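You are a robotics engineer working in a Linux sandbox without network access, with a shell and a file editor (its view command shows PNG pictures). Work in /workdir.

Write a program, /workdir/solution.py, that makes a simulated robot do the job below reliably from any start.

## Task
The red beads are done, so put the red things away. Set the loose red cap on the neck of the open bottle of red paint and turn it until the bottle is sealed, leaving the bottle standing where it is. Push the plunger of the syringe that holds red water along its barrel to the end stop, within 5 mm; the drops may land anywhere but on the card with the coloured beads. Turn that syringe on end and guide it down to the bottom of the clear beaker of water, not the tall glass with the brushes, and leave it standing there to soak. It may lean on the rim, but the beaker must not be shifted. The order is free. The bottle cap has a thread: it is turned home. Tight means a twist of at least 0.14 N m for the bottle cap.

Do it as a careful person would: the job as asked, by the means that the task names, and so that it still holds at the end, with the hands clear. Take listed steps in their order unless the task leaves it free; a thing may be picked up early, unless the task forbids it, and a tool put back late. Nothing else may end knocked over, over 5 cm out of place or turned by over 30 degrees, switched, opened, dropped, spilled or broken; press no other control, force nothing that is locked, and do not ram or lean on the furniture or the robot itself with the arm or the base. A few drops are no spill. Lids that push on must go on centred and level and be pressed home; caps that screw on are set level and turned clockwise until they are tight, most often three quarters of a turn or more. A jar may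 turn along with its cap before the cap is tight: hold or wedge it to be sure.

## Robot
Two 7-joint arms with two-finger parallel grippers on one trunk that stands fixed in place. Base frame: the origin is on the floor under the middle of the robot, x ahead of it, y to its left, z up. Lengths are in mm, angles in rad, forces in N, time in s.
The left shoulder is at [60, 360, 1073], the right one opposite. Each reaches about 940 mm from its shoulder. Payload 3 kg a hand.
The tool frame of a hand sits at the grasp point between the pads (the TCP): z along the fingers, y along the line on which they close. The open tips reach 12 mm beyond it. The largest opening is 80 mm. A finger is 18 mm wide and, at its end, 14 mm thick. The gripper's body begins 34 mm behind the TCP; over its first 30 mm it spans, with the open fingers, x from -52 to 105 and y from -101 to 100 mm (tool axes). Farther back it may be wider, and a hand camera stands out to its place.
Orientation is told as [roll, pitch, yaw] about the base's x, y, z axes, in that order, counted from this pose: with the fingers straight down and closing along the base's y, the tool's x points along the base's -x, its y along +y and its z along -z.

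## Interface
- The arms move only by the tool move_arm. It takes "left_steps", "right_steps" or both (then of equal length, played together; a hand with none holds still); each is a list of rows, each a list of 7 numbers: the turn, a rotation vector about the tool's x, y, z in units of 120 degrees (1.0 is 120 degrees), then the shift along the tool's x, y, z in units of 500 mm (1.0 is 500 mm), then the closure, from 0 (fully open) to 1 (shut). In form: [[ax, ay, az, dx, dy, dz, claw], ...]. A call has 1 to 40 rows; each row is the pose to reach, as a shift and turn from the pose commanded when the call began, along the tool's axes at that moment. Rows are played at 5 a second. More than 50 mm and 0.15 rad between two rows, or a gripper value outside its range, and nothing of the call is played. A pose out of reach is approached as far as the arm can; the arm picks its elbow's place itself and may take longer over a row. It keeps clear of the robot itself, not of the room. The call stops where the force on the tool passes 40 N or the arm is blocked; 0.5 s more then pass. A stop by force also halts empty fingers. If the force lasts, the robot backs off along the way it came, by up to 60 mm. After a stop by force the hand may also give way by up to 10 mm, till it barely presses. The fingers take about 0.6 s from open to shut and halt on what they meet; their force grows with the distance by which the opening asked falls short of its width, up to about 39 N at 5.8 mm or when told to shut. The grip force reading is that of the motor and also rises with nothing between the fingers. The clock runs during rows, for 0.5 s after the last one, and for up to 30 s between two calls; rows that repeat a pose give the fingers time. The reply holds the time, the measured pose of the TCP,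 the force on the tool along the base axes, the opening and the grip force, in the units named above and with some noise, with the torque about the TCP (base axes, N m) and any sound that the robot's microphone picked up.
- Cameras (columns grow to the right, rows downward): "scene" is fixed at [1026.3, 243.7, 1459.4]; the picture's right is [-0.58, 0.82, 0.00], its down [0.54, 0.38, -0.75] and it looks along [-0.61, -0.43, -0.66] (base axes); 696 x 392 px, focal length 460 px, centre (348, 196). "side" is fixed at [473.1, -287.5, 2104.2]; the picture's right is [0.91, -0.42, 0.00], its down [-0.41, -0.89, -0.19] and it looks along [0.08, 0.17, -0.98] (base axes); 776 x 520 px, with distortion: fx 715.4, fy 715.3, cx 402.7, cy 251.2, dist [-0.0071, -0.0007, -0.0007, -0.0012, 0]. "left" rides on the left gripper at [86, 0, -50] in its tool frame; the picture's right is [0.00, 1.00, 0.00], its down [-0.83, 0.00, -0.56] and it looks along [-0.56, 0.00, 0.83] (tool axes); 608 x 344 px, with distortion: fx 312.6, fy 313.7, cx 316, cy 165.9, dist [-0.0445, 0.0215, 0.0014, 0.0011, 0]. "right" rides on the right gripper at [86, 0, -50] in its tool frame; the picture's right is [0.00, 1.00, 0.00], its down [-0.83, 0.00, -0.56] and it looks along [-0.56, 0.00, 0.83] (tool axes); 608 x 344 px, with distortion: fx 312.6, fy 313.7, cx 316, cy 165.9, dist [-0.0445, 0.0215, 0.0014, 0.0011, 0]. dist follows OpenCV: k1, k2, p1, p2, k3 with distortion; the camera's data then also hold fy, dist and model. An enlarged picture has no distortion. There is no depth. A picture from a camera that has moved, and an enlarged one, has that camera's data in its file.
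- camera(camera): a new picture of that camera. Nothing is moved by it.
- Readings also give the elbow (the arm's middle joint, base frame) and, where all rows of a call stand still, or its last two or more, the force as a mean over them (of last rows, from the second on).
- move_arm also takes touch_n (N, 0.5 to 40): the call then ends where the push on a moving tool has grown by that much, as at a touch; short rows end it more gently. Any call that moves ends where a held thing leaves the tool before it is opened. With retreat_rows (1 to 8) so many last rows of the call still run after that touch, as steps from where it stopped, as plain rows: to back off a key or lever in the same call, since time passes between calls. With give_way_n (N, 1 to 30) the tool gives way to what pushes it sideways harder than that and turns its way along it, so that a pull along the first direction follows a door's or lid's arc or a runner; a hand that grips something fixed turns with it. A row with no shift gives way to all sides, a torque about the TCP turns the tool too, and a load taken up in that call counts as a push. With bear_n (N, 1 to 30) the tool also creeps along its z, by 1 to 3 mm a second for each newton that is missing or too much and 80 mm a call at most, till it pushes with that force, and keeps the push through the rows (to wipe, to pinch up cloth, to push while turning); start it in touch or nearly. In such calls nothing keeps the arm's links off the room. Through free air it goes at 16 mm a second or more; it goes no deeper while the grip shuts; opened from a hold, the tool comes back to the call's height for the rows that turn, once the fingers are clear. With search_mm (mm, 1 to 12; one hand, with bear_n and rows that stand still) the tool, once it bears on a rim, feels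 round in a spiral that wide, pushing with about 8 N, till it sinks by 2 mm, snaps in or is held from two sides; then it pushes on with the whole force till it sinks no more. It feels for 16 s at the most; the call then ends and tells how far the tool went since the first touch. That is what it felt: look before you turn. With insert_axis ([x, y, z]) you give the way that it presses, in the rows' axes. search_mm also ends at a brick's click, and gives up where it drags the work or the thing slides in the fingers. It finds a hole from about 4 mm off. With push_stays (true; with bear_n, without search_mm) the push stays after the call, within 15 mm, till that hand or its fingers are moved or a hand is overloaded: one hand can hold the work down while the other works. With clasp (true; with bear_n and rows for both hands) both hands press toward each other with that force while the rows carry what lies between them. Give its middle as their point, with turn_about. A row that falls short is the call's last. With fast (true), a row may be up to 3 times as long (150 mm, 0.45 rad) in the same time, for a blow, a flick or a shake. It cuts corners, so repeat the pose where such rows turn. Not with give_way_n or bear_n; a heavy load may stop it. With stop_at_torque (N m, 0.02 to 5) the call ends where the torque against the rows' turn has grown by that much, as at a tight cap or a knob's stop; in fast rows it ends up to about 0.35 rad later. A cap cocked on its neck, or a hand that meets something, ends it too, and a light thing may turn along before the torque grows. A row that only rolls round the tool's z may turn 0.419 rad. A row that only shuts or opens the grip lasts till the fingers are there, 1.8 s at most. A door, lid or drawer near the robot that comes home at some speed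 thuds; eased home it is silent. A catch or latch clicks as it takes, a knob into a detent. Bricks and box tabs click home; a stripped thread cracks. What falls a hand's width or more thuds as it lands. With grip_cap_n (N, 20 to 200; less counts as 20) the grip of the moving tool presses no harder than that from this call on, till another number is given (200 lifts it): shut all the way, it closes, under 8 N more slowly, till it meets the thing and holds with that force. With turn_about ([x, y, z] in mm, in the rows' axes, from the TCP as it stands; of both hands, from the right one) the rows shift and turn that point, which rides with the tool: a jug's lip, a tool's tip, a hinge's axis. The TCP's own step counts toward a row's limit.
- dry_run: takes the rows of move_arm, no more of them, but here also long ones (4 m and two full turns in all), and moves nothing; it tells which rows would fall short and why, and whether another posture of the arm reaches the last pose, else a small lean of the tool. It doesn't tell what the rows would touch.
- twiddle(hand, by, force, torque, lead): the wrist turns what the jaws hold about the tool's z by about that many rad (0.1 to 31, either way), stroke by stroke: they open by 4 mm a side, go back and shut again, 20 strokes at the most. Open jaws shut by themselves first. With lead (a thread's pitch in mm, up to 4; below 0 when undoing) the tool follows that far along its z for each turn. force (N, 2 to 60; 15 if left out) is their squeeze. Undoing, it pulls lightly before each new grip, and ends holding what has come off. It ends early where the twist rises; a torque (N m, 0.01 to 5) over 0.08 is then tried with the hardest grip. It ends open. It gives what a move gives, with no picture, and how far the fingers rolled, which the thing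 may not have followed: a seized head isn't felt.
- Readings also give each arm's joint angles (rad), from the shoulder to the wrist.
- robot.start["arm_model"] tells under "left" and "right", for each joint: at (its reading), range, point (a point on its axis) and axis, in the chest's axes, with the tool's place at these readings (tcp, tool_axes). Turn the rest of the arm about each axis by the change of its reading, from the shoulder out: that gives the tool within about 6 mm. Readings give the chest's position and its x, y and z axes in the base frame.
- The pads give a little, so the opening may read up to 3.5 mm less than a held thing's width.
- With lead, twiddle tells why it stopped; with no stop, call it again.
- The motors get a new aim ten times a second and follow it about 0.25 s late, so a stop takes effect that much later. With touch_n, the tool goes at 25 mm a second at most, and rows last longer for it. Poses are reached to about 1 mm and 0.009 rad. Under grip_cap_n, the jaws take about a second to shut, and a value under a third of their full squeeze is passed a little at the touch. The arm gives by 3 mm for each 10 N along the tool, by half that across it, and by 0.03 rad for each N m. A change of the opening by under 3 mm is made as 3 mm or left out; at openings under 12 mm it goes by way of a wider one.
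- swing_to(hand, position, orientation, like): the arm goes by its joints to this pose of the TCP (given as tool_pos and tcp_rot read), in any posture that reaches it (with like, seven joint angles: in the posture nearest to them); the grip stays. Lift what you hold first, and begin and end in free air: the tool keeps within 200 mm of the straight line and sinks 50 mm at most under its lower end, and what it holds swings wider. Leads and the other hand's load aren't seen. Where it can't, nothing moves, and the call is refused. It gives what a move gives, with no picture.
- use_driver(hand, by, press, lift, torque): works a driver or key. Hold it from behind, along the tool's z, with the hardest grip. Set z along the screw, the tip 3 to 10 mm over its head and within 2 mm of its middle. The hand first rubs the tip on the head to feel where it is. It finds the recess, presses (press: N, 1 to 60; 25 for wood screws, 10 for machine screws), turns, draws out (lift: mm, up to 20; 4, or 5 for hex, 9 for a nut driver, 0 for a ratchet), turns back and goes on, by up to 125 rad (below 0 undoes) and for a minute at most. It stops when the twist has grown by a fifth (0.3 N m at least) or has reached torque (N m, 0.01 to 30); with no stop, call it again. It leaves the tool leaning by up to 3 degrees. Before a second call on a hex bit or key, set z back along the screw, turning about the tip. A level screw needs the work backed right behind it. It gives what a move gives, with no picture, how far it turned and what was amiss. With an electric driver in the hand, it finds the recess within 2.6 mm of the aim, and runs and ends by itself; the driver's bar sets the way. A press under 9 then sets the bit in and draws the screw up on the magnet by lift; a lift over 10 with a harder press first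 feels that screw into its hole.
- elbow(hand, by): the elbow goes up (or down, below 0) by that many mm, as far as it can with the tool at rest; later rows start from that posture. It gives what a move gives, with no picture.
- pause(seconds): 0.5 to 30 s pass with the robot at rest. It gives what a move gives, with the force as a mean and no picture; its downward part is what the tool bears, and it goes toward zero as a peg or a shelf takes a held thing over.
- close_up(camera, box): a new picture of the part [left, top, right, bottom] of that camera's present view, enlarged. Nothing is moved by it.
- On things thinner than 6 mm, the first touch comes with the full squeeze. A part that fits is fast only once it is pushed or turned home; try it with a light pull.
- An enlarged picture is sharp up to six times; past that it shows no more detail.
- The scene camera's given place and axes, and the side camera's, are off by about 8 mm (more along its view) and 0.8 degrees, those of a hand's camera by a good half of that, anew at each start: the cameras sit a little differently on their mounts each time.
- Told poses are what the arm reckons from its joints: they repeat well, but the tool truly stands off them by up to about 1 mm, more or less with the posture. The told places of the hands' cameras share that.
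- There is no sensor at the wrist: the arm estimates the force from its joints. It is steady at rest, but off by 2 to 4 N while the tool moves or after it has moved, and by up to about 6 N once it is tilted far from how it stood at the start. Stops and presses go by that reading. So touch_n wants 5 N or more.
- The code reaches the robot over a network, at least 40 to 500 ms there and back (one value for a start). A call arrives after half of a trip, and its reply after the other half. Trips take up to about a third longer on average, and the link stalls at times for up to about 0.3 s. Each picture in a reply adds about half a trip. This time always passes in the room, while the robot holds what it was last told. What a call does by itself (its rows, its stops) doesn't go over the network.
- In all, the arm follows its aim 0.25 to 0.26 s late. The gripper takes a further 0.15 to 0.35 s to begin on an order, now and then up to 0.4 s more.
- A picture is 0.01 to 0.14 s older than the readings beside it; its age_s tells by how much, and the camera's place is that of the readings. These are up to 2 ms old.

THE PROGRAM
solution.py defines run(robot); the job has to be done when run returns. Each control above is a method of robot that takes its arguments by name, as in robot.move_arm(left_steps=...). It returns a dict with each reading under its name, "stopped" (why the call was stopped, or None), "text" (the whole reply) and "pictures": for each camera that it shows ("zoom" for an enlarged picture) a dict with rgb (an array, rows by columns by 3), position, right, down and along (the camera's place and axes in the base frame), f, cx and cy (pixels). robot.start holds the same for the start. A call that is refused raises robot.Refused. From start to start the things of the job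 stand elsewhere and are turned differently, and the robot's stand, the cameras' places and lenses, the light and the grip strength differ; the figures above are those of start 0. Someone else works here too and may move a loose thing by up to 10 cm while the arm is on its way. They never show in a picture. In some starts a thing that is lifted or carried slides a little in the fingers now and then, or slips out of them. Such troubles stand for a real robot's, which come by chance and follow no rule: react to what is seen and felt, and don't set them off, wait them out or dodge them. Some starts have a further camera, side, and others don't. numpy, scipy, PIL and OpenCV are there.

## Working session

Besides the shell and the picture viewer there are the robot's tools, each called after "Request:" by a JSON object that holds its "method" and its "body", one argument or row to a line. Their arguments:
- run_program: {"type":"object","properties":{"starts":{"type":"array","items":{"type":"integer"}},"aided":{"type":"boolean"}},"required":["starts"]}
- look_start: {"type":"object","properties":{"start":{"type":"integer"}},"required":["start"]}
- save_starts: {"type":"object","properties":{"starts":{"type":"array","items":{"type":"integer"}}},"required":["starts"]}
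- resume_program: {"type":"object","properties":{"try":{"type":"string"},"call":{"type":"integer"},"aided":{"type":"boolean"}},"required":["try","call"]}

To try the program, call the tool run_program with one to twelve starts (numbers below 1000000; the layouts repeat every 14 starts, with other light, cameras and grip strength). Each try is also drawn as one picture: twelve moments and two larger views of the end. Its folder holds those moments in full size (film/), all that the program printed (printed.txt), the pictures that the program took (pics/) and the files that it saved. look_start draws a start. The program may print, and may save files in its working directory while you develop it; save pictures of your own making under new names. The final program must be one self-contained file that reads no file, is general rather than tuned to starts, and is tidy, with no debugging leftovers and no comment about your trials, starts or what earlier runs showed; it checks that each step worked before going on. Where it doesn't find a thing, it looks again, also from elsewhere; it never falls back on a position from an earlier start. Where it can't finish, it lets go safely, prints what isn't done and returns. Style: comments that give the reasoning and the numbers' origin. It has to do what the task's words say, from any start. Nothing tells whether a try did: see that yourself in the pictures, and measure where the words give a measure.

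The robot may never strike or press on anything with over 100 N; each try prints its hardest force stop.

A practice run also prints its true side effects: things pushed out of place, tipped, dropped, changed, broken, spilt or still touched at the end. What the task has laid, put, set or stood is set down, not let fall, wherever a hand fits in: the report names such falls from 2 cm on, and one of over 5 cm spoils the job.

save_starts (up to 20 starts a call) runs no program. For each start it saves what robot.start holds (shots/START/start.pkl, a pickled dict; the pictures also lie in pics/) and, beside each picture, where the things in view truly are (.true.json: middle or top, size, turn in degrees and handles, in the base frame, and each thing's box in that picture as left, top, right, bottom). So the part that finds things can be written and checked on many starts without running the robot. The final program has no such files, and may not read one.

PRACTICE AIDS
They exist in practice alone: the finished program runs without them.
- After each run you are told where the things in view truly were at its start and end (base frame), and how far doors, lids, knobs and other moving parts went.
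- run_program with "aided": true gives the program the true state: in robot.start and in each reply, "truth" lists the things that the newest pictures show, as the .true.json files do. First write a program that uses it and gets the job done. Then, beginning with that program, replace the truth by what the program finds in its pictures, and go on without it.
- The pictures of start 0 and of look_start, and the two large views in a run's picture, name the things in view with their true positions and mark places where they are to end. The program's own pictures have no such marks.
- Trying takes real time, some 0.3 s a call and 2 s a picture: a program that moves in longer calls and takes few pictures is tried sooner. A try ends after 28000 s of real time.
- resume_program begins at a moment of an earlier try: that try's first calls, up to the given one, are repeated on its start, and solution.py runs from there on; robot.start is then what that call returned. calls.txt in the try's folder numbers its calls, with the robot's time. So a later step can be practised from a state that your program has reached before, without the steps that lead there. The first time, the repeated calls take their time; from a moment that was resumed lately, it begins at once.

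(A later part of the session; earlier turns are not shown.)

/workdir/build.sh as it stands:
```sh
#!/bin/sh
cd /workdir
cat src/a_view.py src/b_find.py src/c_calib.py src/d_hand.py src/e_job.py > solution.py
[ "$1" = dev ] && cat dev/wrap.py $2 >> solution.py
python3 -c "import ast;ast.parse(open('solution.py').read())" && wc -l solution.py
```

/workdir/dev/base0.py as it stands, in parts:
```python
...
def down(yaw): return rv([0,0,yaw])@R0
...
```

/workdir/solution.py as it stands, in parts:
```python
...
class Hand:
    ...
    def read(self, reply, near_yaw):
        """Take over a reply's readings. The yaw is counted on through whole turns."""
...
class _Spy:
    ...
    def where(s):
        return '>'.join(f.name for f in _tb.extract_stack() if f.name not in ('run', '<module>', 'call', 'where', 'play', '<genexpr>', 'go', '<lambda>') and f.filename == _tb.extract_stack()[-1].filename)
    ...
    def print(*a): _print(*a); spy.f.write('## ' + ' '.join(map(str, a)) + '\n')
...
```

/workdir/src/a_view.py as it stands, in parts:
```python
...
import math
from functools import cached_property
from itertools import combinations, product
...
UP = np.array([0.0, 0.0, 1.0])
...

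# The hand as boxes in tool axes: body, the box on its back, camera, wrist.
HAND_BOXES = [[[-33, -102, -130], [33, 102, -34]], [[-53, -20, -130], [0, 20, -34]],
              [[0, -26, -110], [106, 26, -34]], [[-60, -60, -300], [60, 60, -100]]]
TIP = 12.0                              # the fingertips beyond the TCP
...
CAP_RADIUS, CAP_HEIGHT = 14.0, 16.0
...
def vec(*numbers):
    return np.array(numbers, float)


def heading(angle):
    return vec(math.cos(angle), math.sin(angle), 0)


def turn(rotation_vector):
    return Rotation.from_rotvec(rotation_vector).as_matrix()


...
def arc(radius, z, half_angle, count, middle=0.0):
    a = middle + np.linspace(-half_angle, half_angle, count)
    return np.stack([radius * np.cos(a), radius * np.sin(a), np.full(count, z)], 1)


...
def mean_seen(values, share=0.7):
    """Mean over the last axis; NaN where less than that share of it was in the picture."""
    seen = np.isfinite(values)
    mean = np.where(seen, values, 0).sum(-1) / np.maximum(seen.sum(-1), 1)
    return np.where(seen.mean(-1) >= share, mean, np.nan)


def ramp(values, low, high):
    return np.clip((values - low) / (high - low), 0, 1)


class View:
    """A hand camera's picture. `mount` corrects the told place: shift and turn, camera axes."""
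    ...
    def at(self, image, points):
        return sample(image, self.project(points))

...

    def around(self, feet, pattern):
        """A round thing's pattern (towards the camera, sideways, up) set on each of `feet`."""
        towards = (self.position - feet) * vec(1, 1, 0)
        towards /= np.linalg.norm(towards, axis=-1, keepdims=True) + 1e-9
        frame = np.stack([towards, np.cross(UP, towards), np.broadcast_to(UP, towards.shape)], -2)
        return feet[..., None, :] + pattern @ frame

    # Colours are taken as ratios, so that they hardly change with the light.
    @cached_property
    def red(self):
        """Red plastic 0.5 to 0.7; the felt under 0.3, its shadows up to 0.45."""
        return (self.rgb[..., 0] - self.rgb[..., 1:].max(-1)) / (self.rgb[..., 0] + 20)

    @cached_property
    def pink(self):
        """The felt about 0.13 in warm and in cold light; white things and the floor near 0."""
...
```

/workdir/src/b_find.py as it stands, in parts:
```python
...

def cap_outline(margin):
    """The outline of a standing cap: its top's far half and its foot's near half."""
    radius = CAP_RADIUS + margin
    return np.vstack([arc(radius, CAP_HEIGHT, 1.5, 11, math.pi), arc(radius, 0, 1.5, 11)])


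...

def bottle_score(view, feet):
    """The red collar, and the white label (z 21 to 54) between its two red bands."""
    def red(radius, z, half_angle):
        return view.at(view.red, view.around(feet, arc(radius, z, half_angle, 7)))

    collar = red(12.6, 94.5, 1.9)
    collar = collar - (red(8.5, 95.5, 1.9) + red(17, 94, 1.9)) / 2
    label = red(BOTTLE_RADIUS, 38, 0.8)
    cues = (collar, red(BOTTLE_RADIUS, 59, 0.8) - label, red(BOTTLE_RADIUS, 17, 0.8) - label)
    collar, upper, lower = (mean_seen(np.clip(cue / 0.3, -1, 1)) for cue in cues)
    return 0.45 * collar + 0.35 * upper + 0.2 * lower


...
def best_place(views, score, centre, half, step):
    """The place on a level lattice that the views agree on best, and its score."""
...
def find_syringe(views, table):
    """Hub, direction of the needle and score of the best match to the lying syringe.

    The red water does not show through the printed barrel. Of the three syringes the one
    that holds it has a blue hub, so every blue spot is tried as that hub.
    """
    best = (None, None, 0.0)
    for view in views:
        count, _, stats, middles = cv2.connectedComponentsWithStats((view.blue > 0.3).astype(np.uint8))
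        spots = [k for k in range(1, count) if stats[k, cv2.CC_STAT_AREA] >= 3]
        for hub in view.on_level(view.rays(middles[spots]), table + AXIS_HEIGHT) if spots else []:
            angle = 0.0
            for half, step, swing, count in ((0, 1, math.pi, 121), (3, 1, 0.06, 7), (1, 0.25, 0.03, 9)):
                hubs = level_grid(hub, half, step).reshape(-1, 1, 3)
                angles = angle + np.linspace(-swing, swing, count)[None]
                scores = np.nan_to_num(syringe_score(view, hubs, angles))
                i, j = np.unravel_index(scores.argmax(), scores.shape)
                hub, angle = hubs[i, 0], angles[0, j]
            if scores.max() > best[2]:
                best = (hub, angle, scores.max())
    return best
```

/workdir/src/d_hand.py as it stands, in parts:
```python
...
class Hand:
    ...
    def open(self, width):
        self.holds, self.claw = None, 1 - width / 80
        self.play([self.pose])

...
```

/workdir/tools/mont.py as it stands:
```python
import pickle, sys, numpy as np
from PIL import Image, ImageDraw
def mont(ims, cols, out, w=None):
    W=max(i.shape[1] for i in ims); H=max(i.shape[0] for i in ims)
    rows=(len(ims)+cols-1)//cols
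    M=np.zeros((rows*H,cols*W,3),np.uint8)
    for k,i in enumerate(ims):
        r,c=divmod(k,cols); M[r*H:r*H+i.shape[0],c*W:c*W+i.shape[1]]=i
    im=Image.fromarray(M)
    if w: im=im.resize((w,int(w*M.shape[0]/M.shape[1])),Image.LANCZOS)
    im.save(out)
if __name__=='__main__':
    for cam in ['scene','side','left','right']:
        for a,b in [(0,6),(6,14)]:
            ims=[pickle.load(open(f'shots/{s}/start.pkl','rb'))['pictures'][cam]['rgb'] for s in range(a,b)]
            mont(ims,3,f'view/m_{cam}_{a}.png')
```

View /workdir/view/side.png

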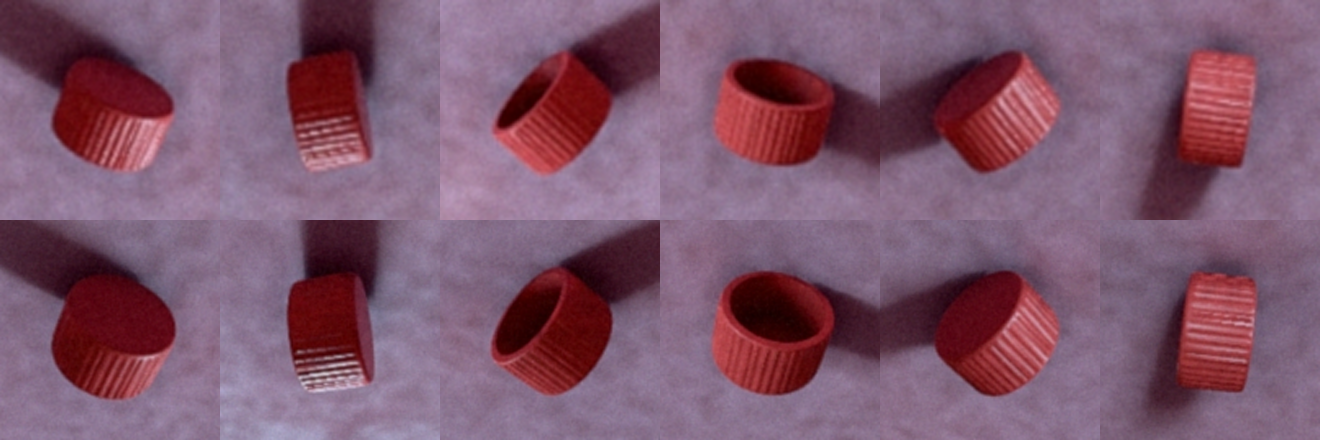

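Request:
{"method": "resume_program", "body": {
  "try": "runs/012_start26",
  "call": 38,
  "aided": true
}}

```text
start 26: the program ran to its end; ended at 151 s after 52 calls; force stops 0; side effects: none; picture: runs/015_start26/film.png
truly, at the start (base frame, mm): bottle of red watercolour middle [660.0, -435.0, 815.0], turned -143.0 degrees; blue-hub syringe plunger middle [650.0, -94.0, 767.0], slid to 30.6 (shut 0.0, open 53.0); blue-hub syringe middle [650.0, -156.0, 765.0], turned 0.0 degrees; lab beaker middle [556.0, 6.0, 807.0], turned -141.0 degrees; bottle cap middle [570.0, -250.0, 768.0], turned -90.0 degrees
truly, at the end (base frame, mm): bottle of red watercolour middle [660.0, -435.0, 815.0], turned -143.0 degrees; blue-hub syringe plunger middle [650.0, -94.0, 767.0], slid to 30.6 (shut 0.0, open 53.0); blue-hub syringe middle [650.0, -156.0, 765.0], turned 0.0 degrees; lab beaker middle [556.0, 6.0, 807.0], turned -141.0 degrees; bottle cap middle [570.0, -249.0, 768.0], turned -90.0 degrees
truly, parts that move: blue-hub syringe plunger slides from 0 (shut) to 53 (open) mm: 30.6 at the start, 30.6 to 30.6 on the way, 30.6 at the end; green-hub syringe plunger slides from 0 (shut) to 53 (open) mm: -0 at the start, -0 to -0 on the way, -0 at the end; yellow-hub syringe plunger slides from 0 (shut) to 53 (open) mm: 25.5 at the start, 25.5 to 25.5 on the way, 25.5 at the end
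0 True 12.9 12.0
0.3 True 15.0 14.1
0.45 True 15.5 15.5
0.6 True 15.7 31.8
0.75 True 29.4 47.4
-0.5 True 15.8 14.8
-0.7 True 15.7 15.0
-0.85 False 51.1 17.4
-1.0 False 83.1 26.2
-1.15 False 93.5 34.5
```

```bash
cd /workdir && tools/lg runs/015_start26 | grep -o "^[0-9]* \|cap([^)]*)" | tr -d '\n' | grep -o "[0-9]* cap([^)]*)" | head; python3 - <<'EOF'
import pickle, sys, numpy as np
sys.path.insert(0,'/workdir/tools')
from mont import mont
ims=[]
for r in ('011_start0','011_start2','012_start10','012_start21'):
    S=[s for s in pickle.load(open('runs/'+r+'/shots.pkl','rb')) if 'sight_neck' in s['where']][:2]
    ims+=[s['pic']['rgb'][:, 160:470] for s in S]
mont(ims,4,'view/hover.png')
EOF
```

```text
1 cap(570,-249,768,-90,0)
```

View /workdir/view/hover.png

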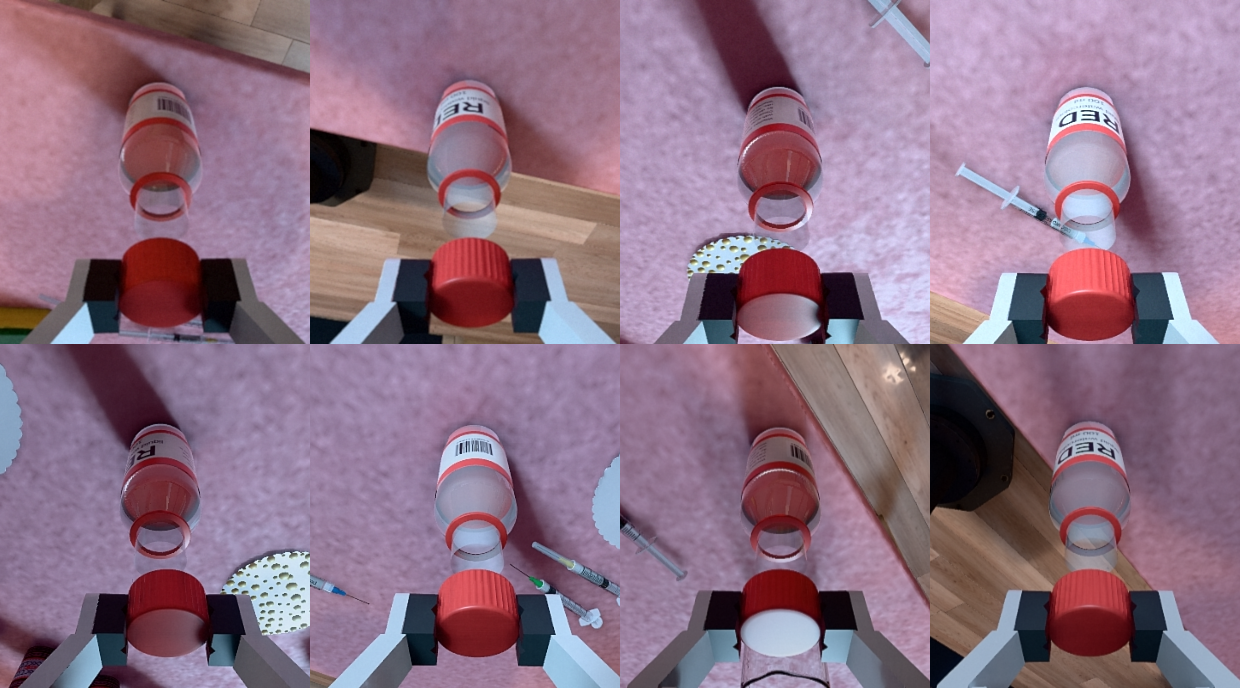

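```bash
cd /workdir && python3 - <<'EOF'
p='src/a_view.py'; s=open(p).read()
s=s.replace('''# The hand as boxes in tool axes: body, the box on its back, camera, wrist.
HAND_BOXES = [[[-33, -102, -130], [33, 102, -34]], [[-53, -20, -130], [0, 20, -34]],
              [[0, -26, -110], [106, 26, -34]], [[-60, -60, -300], [60, 60, -100]]]''','''# The hand as boxes in tool axes: body, the box on its back, camera, wrist.
HAND_BOXES = [[[-33, -102, -130], [33, 102, -34]], [[-53, -20, -130], [0, 20, -34]],
              [[0, -26, -110], [106, 26, -46]], [[-60, -60, -300], [60, 60, -100]]]''')
s=s.replace('''def turn(rotation_vector):''','''def compass(direction):
    return math.atan2(direction[1], direction[0])


def turn(rotation_vector):''')
old=s[s.index('    def around('):s.index('    # Colours are taken')]
new='''    def around(self, places, pattern, axis=UP):
        """A round thing's pattern (towards the camera, sideways, along its axis) at each place."""
        side = np.cross(axis, self.position - places)
        side /= np.linalg.norm(side, axis=-1, keepdims=True) + 1e-9
        frame = np.stack([np.cross(side, axis), side, np.broadcast_to(axis, side.shape)], -2)
        return places[..., None, :] + pattern @ frame

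'''
s=s.replace(old,new)
s=s.replace("from functools import cached_property","from functools import cached_property, partial")
open(p,'w').write(s)

p='src/b_find.py'; s=open(p).read()
old=s[s.index('def cap_outline('):s.index('def bottle_score(')]
new='''def cap_middle(axis):
    """Height of the middle of a cap that stands, or lies on its side."""
    return CAP_HEIGHT / 2 if axis[2] else CAP_RADIUS


def cap_outline(view, feet, axis, margin):
    """The redness along a cap's outline, grown by a margin: half of each end, and its sides."""
    radius, half = CAP_RADIUS + margin, CAP_HEIGHT / 2 + margin
    middles = feet + cap_middle(axis) * UP
    facing = np.where((view.position - middles) @ axis > 0, 1, -1)[..., None] * axis
    pattern = np.vstack([arc(radius, half, 1.3, 7, math.pi), arc(radius, -half, 1.3, 7),
                         arc(radius, 0, math.pi / 2, 2)])
    return view.at(view.red, view.around(middles, pattern, facing))


def cap_score(view, feet, axis):
    """Red within the cap's outline and not beyond it."""
    inside, outside = (mean_seen(ramp(cap_outline(view, feet, axis, margin), 0.38, 0.55))
                       for margin in (-2.2, 3))
    return inside - outside


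def cap_edge(view, feet, axis):
    inside, outside = (cap_outline(view, feet, axis, margin) for margin in (-0.8, 0.8))
    return mean_seen(np.clip(inside - outside, -0.25, 0.25))


def cap_end(view, foot, axis):
    """The way that a cap's closed top points; None if the view shows neither end well.

    The closed top is evenly lit, the open end has a light rim round a dark inside.
    """
    middle = foot + cap_middle(axis) * UP
    facing = (view.position - middle) @ axis / np.linalg.norm(view.position - middle)
    if abs(facing) < 0.28:
        return None
    axis = axis * np.sign(facing)
    rim, inside = (view.at(view.light, view.around(middle, arc(radius, CAP_HEIGHT / 2, 3, 24), axis))
                   for radius in (12.7, 10))
    print("end", round(float(np.nanmean(rim - inside)), 2), round(facing, 2))
    return -axis if np.nanmean(rim - inside) > 0.12 else axis


def find_cap(views, middle, half):
    """Foot, direction of the closed top and score of the best match to the loose cap.

    It stands upright unless it has fallen; then it may lie on its side or upside down.
    """
    foot, score = best_place(views, partial(cap_score, axis=UP), middle, half, 2.5)
    if len(views) > 1 and score > 0.5:
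        return foot, UP, score
    axes = [UP] + [heading(angle) for angle in np.arange(0, math.pi, math.pi / 4)]
    foot, _ = max((best_place(views, partial(cap_score, axis=axis), middle, half, 3) for axis in axes),
                  key=lambda found: found[1])
    fits = [(*best_place(views, partial(cap_edge, axis=axis), foot, 7, 0.7), axis)
            for axis in [UP] + [heading(angle) for angle in np.arange(0, math.pi, 0.06)]]
    foot, _, axis = max(fits, key=lambda fit: fit[1])
    foot, edge = best_place(views, partial(cap_edge, axis=axis), foot, 1, 0.1)
    _, score = best_place(views, partial(cap_score, axis=axis), foot, 1, 0.5)
    print("cap", round(score, 2), round(edge, 2), round(fits[0][1], 2), round(max(f[1] for f in fits[1:]), 2))
    if len(views) > 1:
        return foot, axis, score
    top = cap_end(views[0], foot, axis)
    # Unlike the paint in the bottle, the cap has a sharp outline of its size.
    return foot, top, score * (top is not None and edge > 0.12)


'''
s=s.replace(old,new)
s=s.replace("best = (hub, angle, scores.max())","best = (hub, heading(angle), scores.max())")
open(p,'w').write(s)
EOF
cat > dev/t_cap2.py <<'EOF'
import pickle, sys, time, numpy as np
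sys.path.insert(0,'/workdir')
from solution import *
import solution
out=[]
solution.print=lambda *a: out.append(' '.join(map(str,a)))
mount26=[s for s in pickle.load(open('runs/012_start26/shots.pkl','rb')) if s['h']=='right'][-1]['mount']
def go(r,sel,mount=None,table=None,n=99):
    for s in [s for s in pickle.load(open('runs/'+r+'/shots.pkl','rb')) if sel(s)][:n]:
        v=View(s['pic'],s['mount'] if mount is None else mount); t=time.time(); out.clear(); tb=table or s['table']
        f,top,sc=find_cap([v],vec(700,0,tb),(270,600)); c=s['T'].get('cap',(575,-252,774))
        print(r[-7:],s['n'],c[2],(f[:2]-c[:2]).round(1),None if top is None else (top[2],round(math.degrees(compass(top)))),round(sc,2),out,round(time.time()-t,1))
go('014_start26',lambda s:1,mount26,759.5)
go('012_start26',lambda s:'pick' in s['where'] and 'survey' not in s['where'],n=6)
go('012_start23',lambda s:'pick' in s['where'] and 'survey' not in s['where'],n=3)
for r in ('011_start0','011_start2','011_start9','012_start10','012_start21'):
    go(r,lambda s:'pick' in s['where'] and 'survey' not in s['where'] and 'soak' not in s['where'],n=3)
EOF
./build.sh; python3 dev/t_cap2.py
```

```text
1035 solution.py
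start26 3 774 [0.6 1. ] (np.float64(-0.0), -12) 0.8 ['cap 0.8 0.24 0.16 0.24', 'end 0.12 0.43'] 0.3
start26 5 774 [0.7 0.6] (np.float64(0.0), 162) 0.9 ['cap 0.9 0.25 0.23 0.25', 'end 0.06 0.63'] 0.2
start26 9 774 [1.1 0.7] None 0.0 ['cap 0.64 0.21 0.11 0.21'] 0.3
start26 11 774 [0.2 0.3] None 0.0 ['cap 0.72 0.23 0.13 0.22'] 0.2
start26 15 774 [-0.6 -0.2] (np.float64(0.0), 172) 0.95 ['cap 0.95 0.25 0.16 0.25', 'end 0.53 -0.28'] 0.3
start26 17 774 [-0.1 -0.5] (np.float64(0.0), 172) 1.0 ['cap 1.0 0.25 0.2 0.25', 'end 0.66 -0.42'] 0.2
start26 21 774 [-0.3 -0.6] (np.float64(0.0), 172) 0.99 ['cap 0.99 0.25 0.18 0.25', 'end 0.5 -0.45'] 0.3
start26 23 774 [-0.2 -0.4] (np.float64(0.0), 165) 0.0 ['cap 0.0 0.25 0.22 0.25', 'end 0.6 -0.67'] 0.2
start26 28 774 [0.7 0.6] (np.float64(0.0), 168) 0.73 ['cap 0.73 0.24 0.17 0.24', 'end 0.07 0.35'] 0.3
start26 30 774 [0.9 0.5] (np.float64(-0.0), -15) 0.86 ['cap 0.86 0.25 0.21 0.25', 'end 0.13 0.55'] 0.2
start26 34 774 [0.5 0.9] None 0.0 ['cap 0.71 0.24 0.12 0.24'] 0.3
start26 36 774 [0.6 0.6] None 0.0 ['cap 0.73 0.24 0.12 0.23'] 0.2
start26 24 768 [0.  0.2] (np.float64(1.0), 0) 0.95 ['cap 0.95 0.23 0.23 0.22', 'end 0.05 0.88'] 0.5
start26 27 768 [-0.8  0.5] (np.float64(1.0), 0) 0.98 ['cap 0.98 0.24 0.24 0.22', 'end -0.02 0.88'] 0.3
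start26 30 768 [-0.9  0.4] (np.float64(1.0), 0) 0.98 ['cap 0.98 0.25 0.25 0.21', 'end -0.11 0.76'] 0.2
start26 43 774 [0.  0.6] (np.float64(-0.0), -15) 0.78 ['cap 0.78 0.22 0.16 0.22', 'end 0.25 0.45'] 0.5
start26 45 774 [0.6 0.2] None 0.0 ['cap 0.56 0.19 0.11 0.19'] 0.4
start26 47 774 [0.6 1.1] (np.float64(-0.0), -15) 0.72 ['cap 0.72 0.22 0.14 0.21', 'end 0.29 0.44'] 0.4
start23 24 768 [-0.2 -0.1] (np.float64(1.0), 0) 0.98 ['cap 0.98 0.21 0.21 0.19', 'end 0.02 0.88'] 0.6
start23 26 768 [-0.1  0.2] (np.float64(1.0), 0) 0.86 ['cap 0.86 0.18 0.18 0.17', 'end -0.02 0.88'] 0.4
start23 28 768 [-2.8  2.3] (np.float64(0.0), 141) 0.99 ['cap 0.99 0.2 0.19 0.2', 'end 0.06 0.48'] 0.4
_start0 24 768 [ 0.3 -0.7] (np.float64(1.0), 0) 0.92 ['cap 0.92 0.23 0.23 0.21', 'end 0.01 0.88'] 0.5
_start0 27 768 [-0.3 -0.3] (np.float64(1.0), 0) 0.97 ['cap 0.97 0.24 0.24 0.22', 'end -0.01 0.88'] 0.3
_start0 30 768 [-0.6 -0.3] (np.float64(1.0), 0) 0.95 ['cap 0.95 0.25 0.25 0.21', 'end -0.11 0.77'] 0.2
_start2 24 768 [-0.6  0.5] (np.float64(1.0), 0) 0.98 ['cap 0.98 0.23 0.23 0.22', 'end -0.04 0.88'] 0.6
_start2 27 768 [0.5 0.4] (np.float64(1.0), 0) 0.99 ['cap 0.99 0.24 0.24 0.22', 'end 0.02 0.87'] 0.3
_start2 30 768 [-0.7  0.6] (np.float64(1.0), 0) 0.99 ['cap 0.99 0.25 0.25 0.21', 'end -0.08 0.76'] 0.2
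_start9 24 768 [-0.4 -0.6] (np.float64(1.0), 0) 0.87 ['cap 0.87 0.24 0.24 0.22', 'end 0.05 0.88'] 0.5
_start9 27 768 [ 1.  -0.3] (np.float64(1.0), 0) 0.98 ['cap 0.98 0.25 0.24 0.23', 'end 0.11 0.82'] 0.4
_start9 30 768 [-0.5  0.6] (np.float64(1.0), 0) 1.0 ['cap 1.0 0.25 0.25 0.16', 'end -0.05 0.61'] 0.2
start10 24 768 [0.  1.6] (np.float64(1.0), 0) 0.94 ['cap 0.94 0.24 0.23 0.21', 'end -0.06 0.88'] 0.5
start10 27 768 [-0.3  1.1] (np.float64(1.0), 0) 0.98 ['cap 0.98 0.25 0.25 0.21', 'end -0.02 0.88'] 0.3
start10 30 768 [-0.7  1.1] (np.float64(1.0), 0) 0.95 ['cap 0.95 0.25 0.25 0.22', 'end -0.15 0.79'] 0.2
start21 24 768 [-1.4 -0.9] (np.float64(1.0), 0) 0.98 ['cap 0.98 0.23 0.23 0.2', 'end -0.01 0.88'] 0.6
start21 27 768 [-0.8 -0.7] (np.float64(1.0), 0) 1.0 ['cap 1.0 0.25 0.25 0.21', 'end 0.03 0.88'] 0.3
start21 30 768 [-1.4 -0.5] (np.float64(1.0), 0) 0.94 ['cap 0.94 0.25 0.25 0.22', 'end -0.11 0.78'] 0.2
```

```bash
cd /workdir && python3 - <<'EOF'
p='src/b_find.py'; s=open(p).read()
old=s[s.index('def cap_edge('):s.index('def bottle_score(')]
new='''def cap_edge(view, feet, axis):
    return mean_seen(cap_outline(view, feet, axis, -0.5) - cap_outline(view, feet, axis, 0.5))


def find_cap(views, middle, half, top):
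    """Foot and score of the best match to a cap whose top points that way (None: any way)."""
    axes = [top] if top is not None else [UP] + [heading(k * math.pi / 4) for k in range(4)]
    foot, _, axis = max(((*best_place(views, partial(cap_score, axis=axis), middle, half, 2.5), axis)
                         for axis in axes), key=lambda fit: fit[1])
    foot, score = best_place(views, partial(cap_score, axis=axis), foot, 3, 0.5)
    foot, edge = best_place(views, partial(cap_edge, axis=axis), foot, 3, 0.15)
    print("cap", round(score, 2), round(edge, 2))
    return foot, score


def cap_lie(views, near):
    """Foot of a fallen cap and the way that its closed top points, from views all round it."""
    axes = [UP] + [heading(angle) for angle in np.arange(0, math.pi, 0.06)]
    foot, _, axis = max(((*best_place(views, partial(cap_edge, axis=axis), near, 9, 0.6), axis)
                         for axis in axes), key=lambda fit: fit[1])
    foot, _ = best_place(views, partial(cap_edge, axis=axis), foot, 1, 0.1)
    middle, votes = foot + cap_middle(axis) * UP, 0.0
    for view in views:
        # The closed top is evenly lit; the open end is a light rim round a darker inside.
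        facing = (view.position - middle) @ axis / np.linalg.norm(view.position - middle)
        rim, inside = (view.at(view.light, view.around(middle, arc(radius, CAP_HEIGHT / 2, 3, 24),
                                                       np.sign(facing) * axis)) for radius in (12.7, 10))
        print("end", round(float(mean_seen(rim - inside)), 2), round(facing, 2))
        votes += np.nan_to_num(facing ** 3 * (0.2 - mean_seen(rim - inside)))
    return foot, axis * (1 if votes >= 0 else -1)


'''
s=s.replace(old,new)
open(p,'w').write(s)
EOF
cat > dev/t_cap2.py <<'EOF'
import pickle, sys, time, numpy as np
sys.path.insert(0,'/workdir')
from solution import *
import solution
out=[]
solution.print=lambda *a: out.append(' '.join(map(str,a)))
def load(r): return pickle.load(open('runs/'+r+'/shots.pkl','rb'))
mount26=[s for s in load('012_start26') if s['h']=='right'][-1]['mount']
V=[View(s['pic'],mount26) for s in load('014_start26')]
for idx in ((0,2,4),(0,2,8),(2,4,6),(0,8,10),(0,2,4,6),(1,3,5)):
    out.clear(); t=time.time(); f,top=cap_lie([V[i] for i in idx],vec(578,-250,759.5)); print(idx,f.round(1),top.round(2),out,round(time.time()-t,1))
for r in ('012_start26','012_start23'):
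    S=[s for s in load(r) if s['where'].endswith('find>look')]; S=S[1:4] if r=='012_start26' else S[:3]
    V=[View(s['pic'],s['mount']) for s in S]; out.clear()
    f,top=cap_lie(V,vec(*S[0]['T']['cap'][:2],S[0]['table'])); print(r,f.round(1),top.round(2),out)
    for v in V:
        out.clear(); f,sc=find_cap([v],vec(700,0,S[0]['table']),(270,600),None); print('   any',f.round(1),out)
EOF
./build.sh; python3 dev/t_cap2.py; cat dev/t_det2.py | head -40
```

```text
1022 solution.py
(0, 2, 4) [ 575.4 -251.1  759.5] [-0.98  0.2   0.  ] ['end 0.1 0.43', 'end -0.04 0.13', 'end 0.55 -0.3'] 0.5
(0, 2, 8) [ 575.5 -251.3  759.5] [-0.97  0.26  0.  ] ['end 0.14 0.43', 'end -0.04 0.1', 'end 0.14 0.36'] 0.4
(2, 4, 6) [ 575.1 -251.8  759.5] [-0.98  0.2   0.  ] ['end -0.06 0.13', 'end 0.64 -0.3', 'end 0.66 -0.45'] 0.4
(0, 8, 10) [ 575.5 -251.2  759.5] [-0.97  0.26  0.  ] ['end 0.15 0.42', 'end 0.14 0.36', 'end 0.04 0.06'] 0.4
(0, 2, 4, 6) [ 575.2 -251.6  759.5] [-0.98  0.2   0.  ] ['end 0.04 0.43', 'end -0.06 0.13', 'end 0.62 -0.3', 'end 0.69 -0.45'] 0.6
(1, 3, 5) [ 574.9 -251.3  759.5] [-0.98  0.2   0.  ] ['end 0.16 0.65', 'end -0.07 0.19', 'end 0.89 -0.45'] 0.5
012_start26 [ 575.6 -250.7  759.5] [ 0.95 -0.32 -0.  ] ['end 0.31 0.44', 'end 0.04 0.11', 'end 0.29 0.45']
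   any [ 574.2 -251.   759.5] ['cap 0.78 0.14']
   any [ 678.4 -443.   759.5] ['cap 0.49 0.1']
   any [ 575.  -251.   759.5] ['cap 0.71 0.13']
012_start23 [ 569.8 -250.1  759.3] [0. 0. 1.] ['end 0.02 0.88', 'end -0.04 0.88', 'end 0.02 0.88']
   any [ 570.3 -249.9  759.3] ['cap 0.98 0.14']
   any [ 569.1 -254.4  759.3] ['cap 0.87 0.08']
   any [ 570.2 -250.4  759.3] ['cap 0.98 0.12']
import pickle,sys,time,warnings
exec(open('src/a_view.py').read()); exec(open('src/b_find.py').read())
np.set_printoptions(precision=2,suppress=True,linewidth=200)
cal=pickle.load(open('dev/cal.pkl','rb'))
N=dict(cap='bottle cap',bottle='bottle of red watercolour',beaker='lab beaker',syr='blue-hub syringe')
SC=dict(cap=cap_score,bottle=bottle_score,beaker=beaker_score)
tr={n:[] for n in N}; fa={n:[] for n in N}
for k in [0,1,2,3,4,5,6,7,8,9,10,12]:
    S=pickle.load(open(f'runs/010_start{k}/shots.pkl','rb')); T=S[-1]['truth']; line=f'{k:2d}'
    for i,s in enumerate(S):
        v=View(s['pic'],cal[k,s['h']][:6]); tb=cal[k,s['h']][6]
        if not s['tag'].endswith('z'):
            for n,score in SC.items():
                t=vec(*T[N[n]]['centre'][:2],tb)
                p,sc=best_place([v],score,t,8,1.01)
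                if sc>0: tr[n].append((round(sc,2),k,i))
                def f(v,g): return np.where(np.hypot(*(g-t)[:,:2].T)<20,np.nan,score(v,g))
                p,sc=best_place([v],f,vec(700,-40,tb),(270,560),2.5); fa[n].append((round(sc,2),k,i,p[:2].tolist()))
            t=vec(*T[N['syr']]['centre'])-vec(0,56-HUB,0)
            hub,a,sc=find_syringe([v],tb)
            if hub is not None: (tr if apart(hub,t)<8 else fa)['syr'].append((round(sc,2),k,i))
        if s['tag'] in('cap','capz'):
            t=vec(*T[N['cap']]['centre'][:2],tb); p,_=best_place([v],cap_edge,t,3,0.1); line+=f" {s['tag']} {(p-t)[:2]} {_:.2f}"
        if s['tag'] in('bottlez',):
            t=vec(*T[N['bottle']]['centre'][:2],tb); p,_=best_place([v],collar_edge,t,3,0.1); line+=f" {s['tag']} {(p-t)[:2]} {_:.2f}"
        if s['tag'].startswith('syringe'):
            t=vec(*T[N['syr']]['centre'])-vec(0,56-HUB,0); hub,a,sc=find_syringe([v],tb)
            if hub is not None: line+=f" {s['tag']} {(hub-t)[:2]} {math.degrees(a)+90:.1f} {sc:.2f}"
    print(line)
for n in N:
    print(n,'true',[(float(a),*b) for a,*b in sorted(tr[n])[:12]],np.percentile([x[0] for x in tr[n]],[10,25,50]))
    print('   false',[(float(a),*b) for a,*b in sorted(fa[n])[::-1][:6]])
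```

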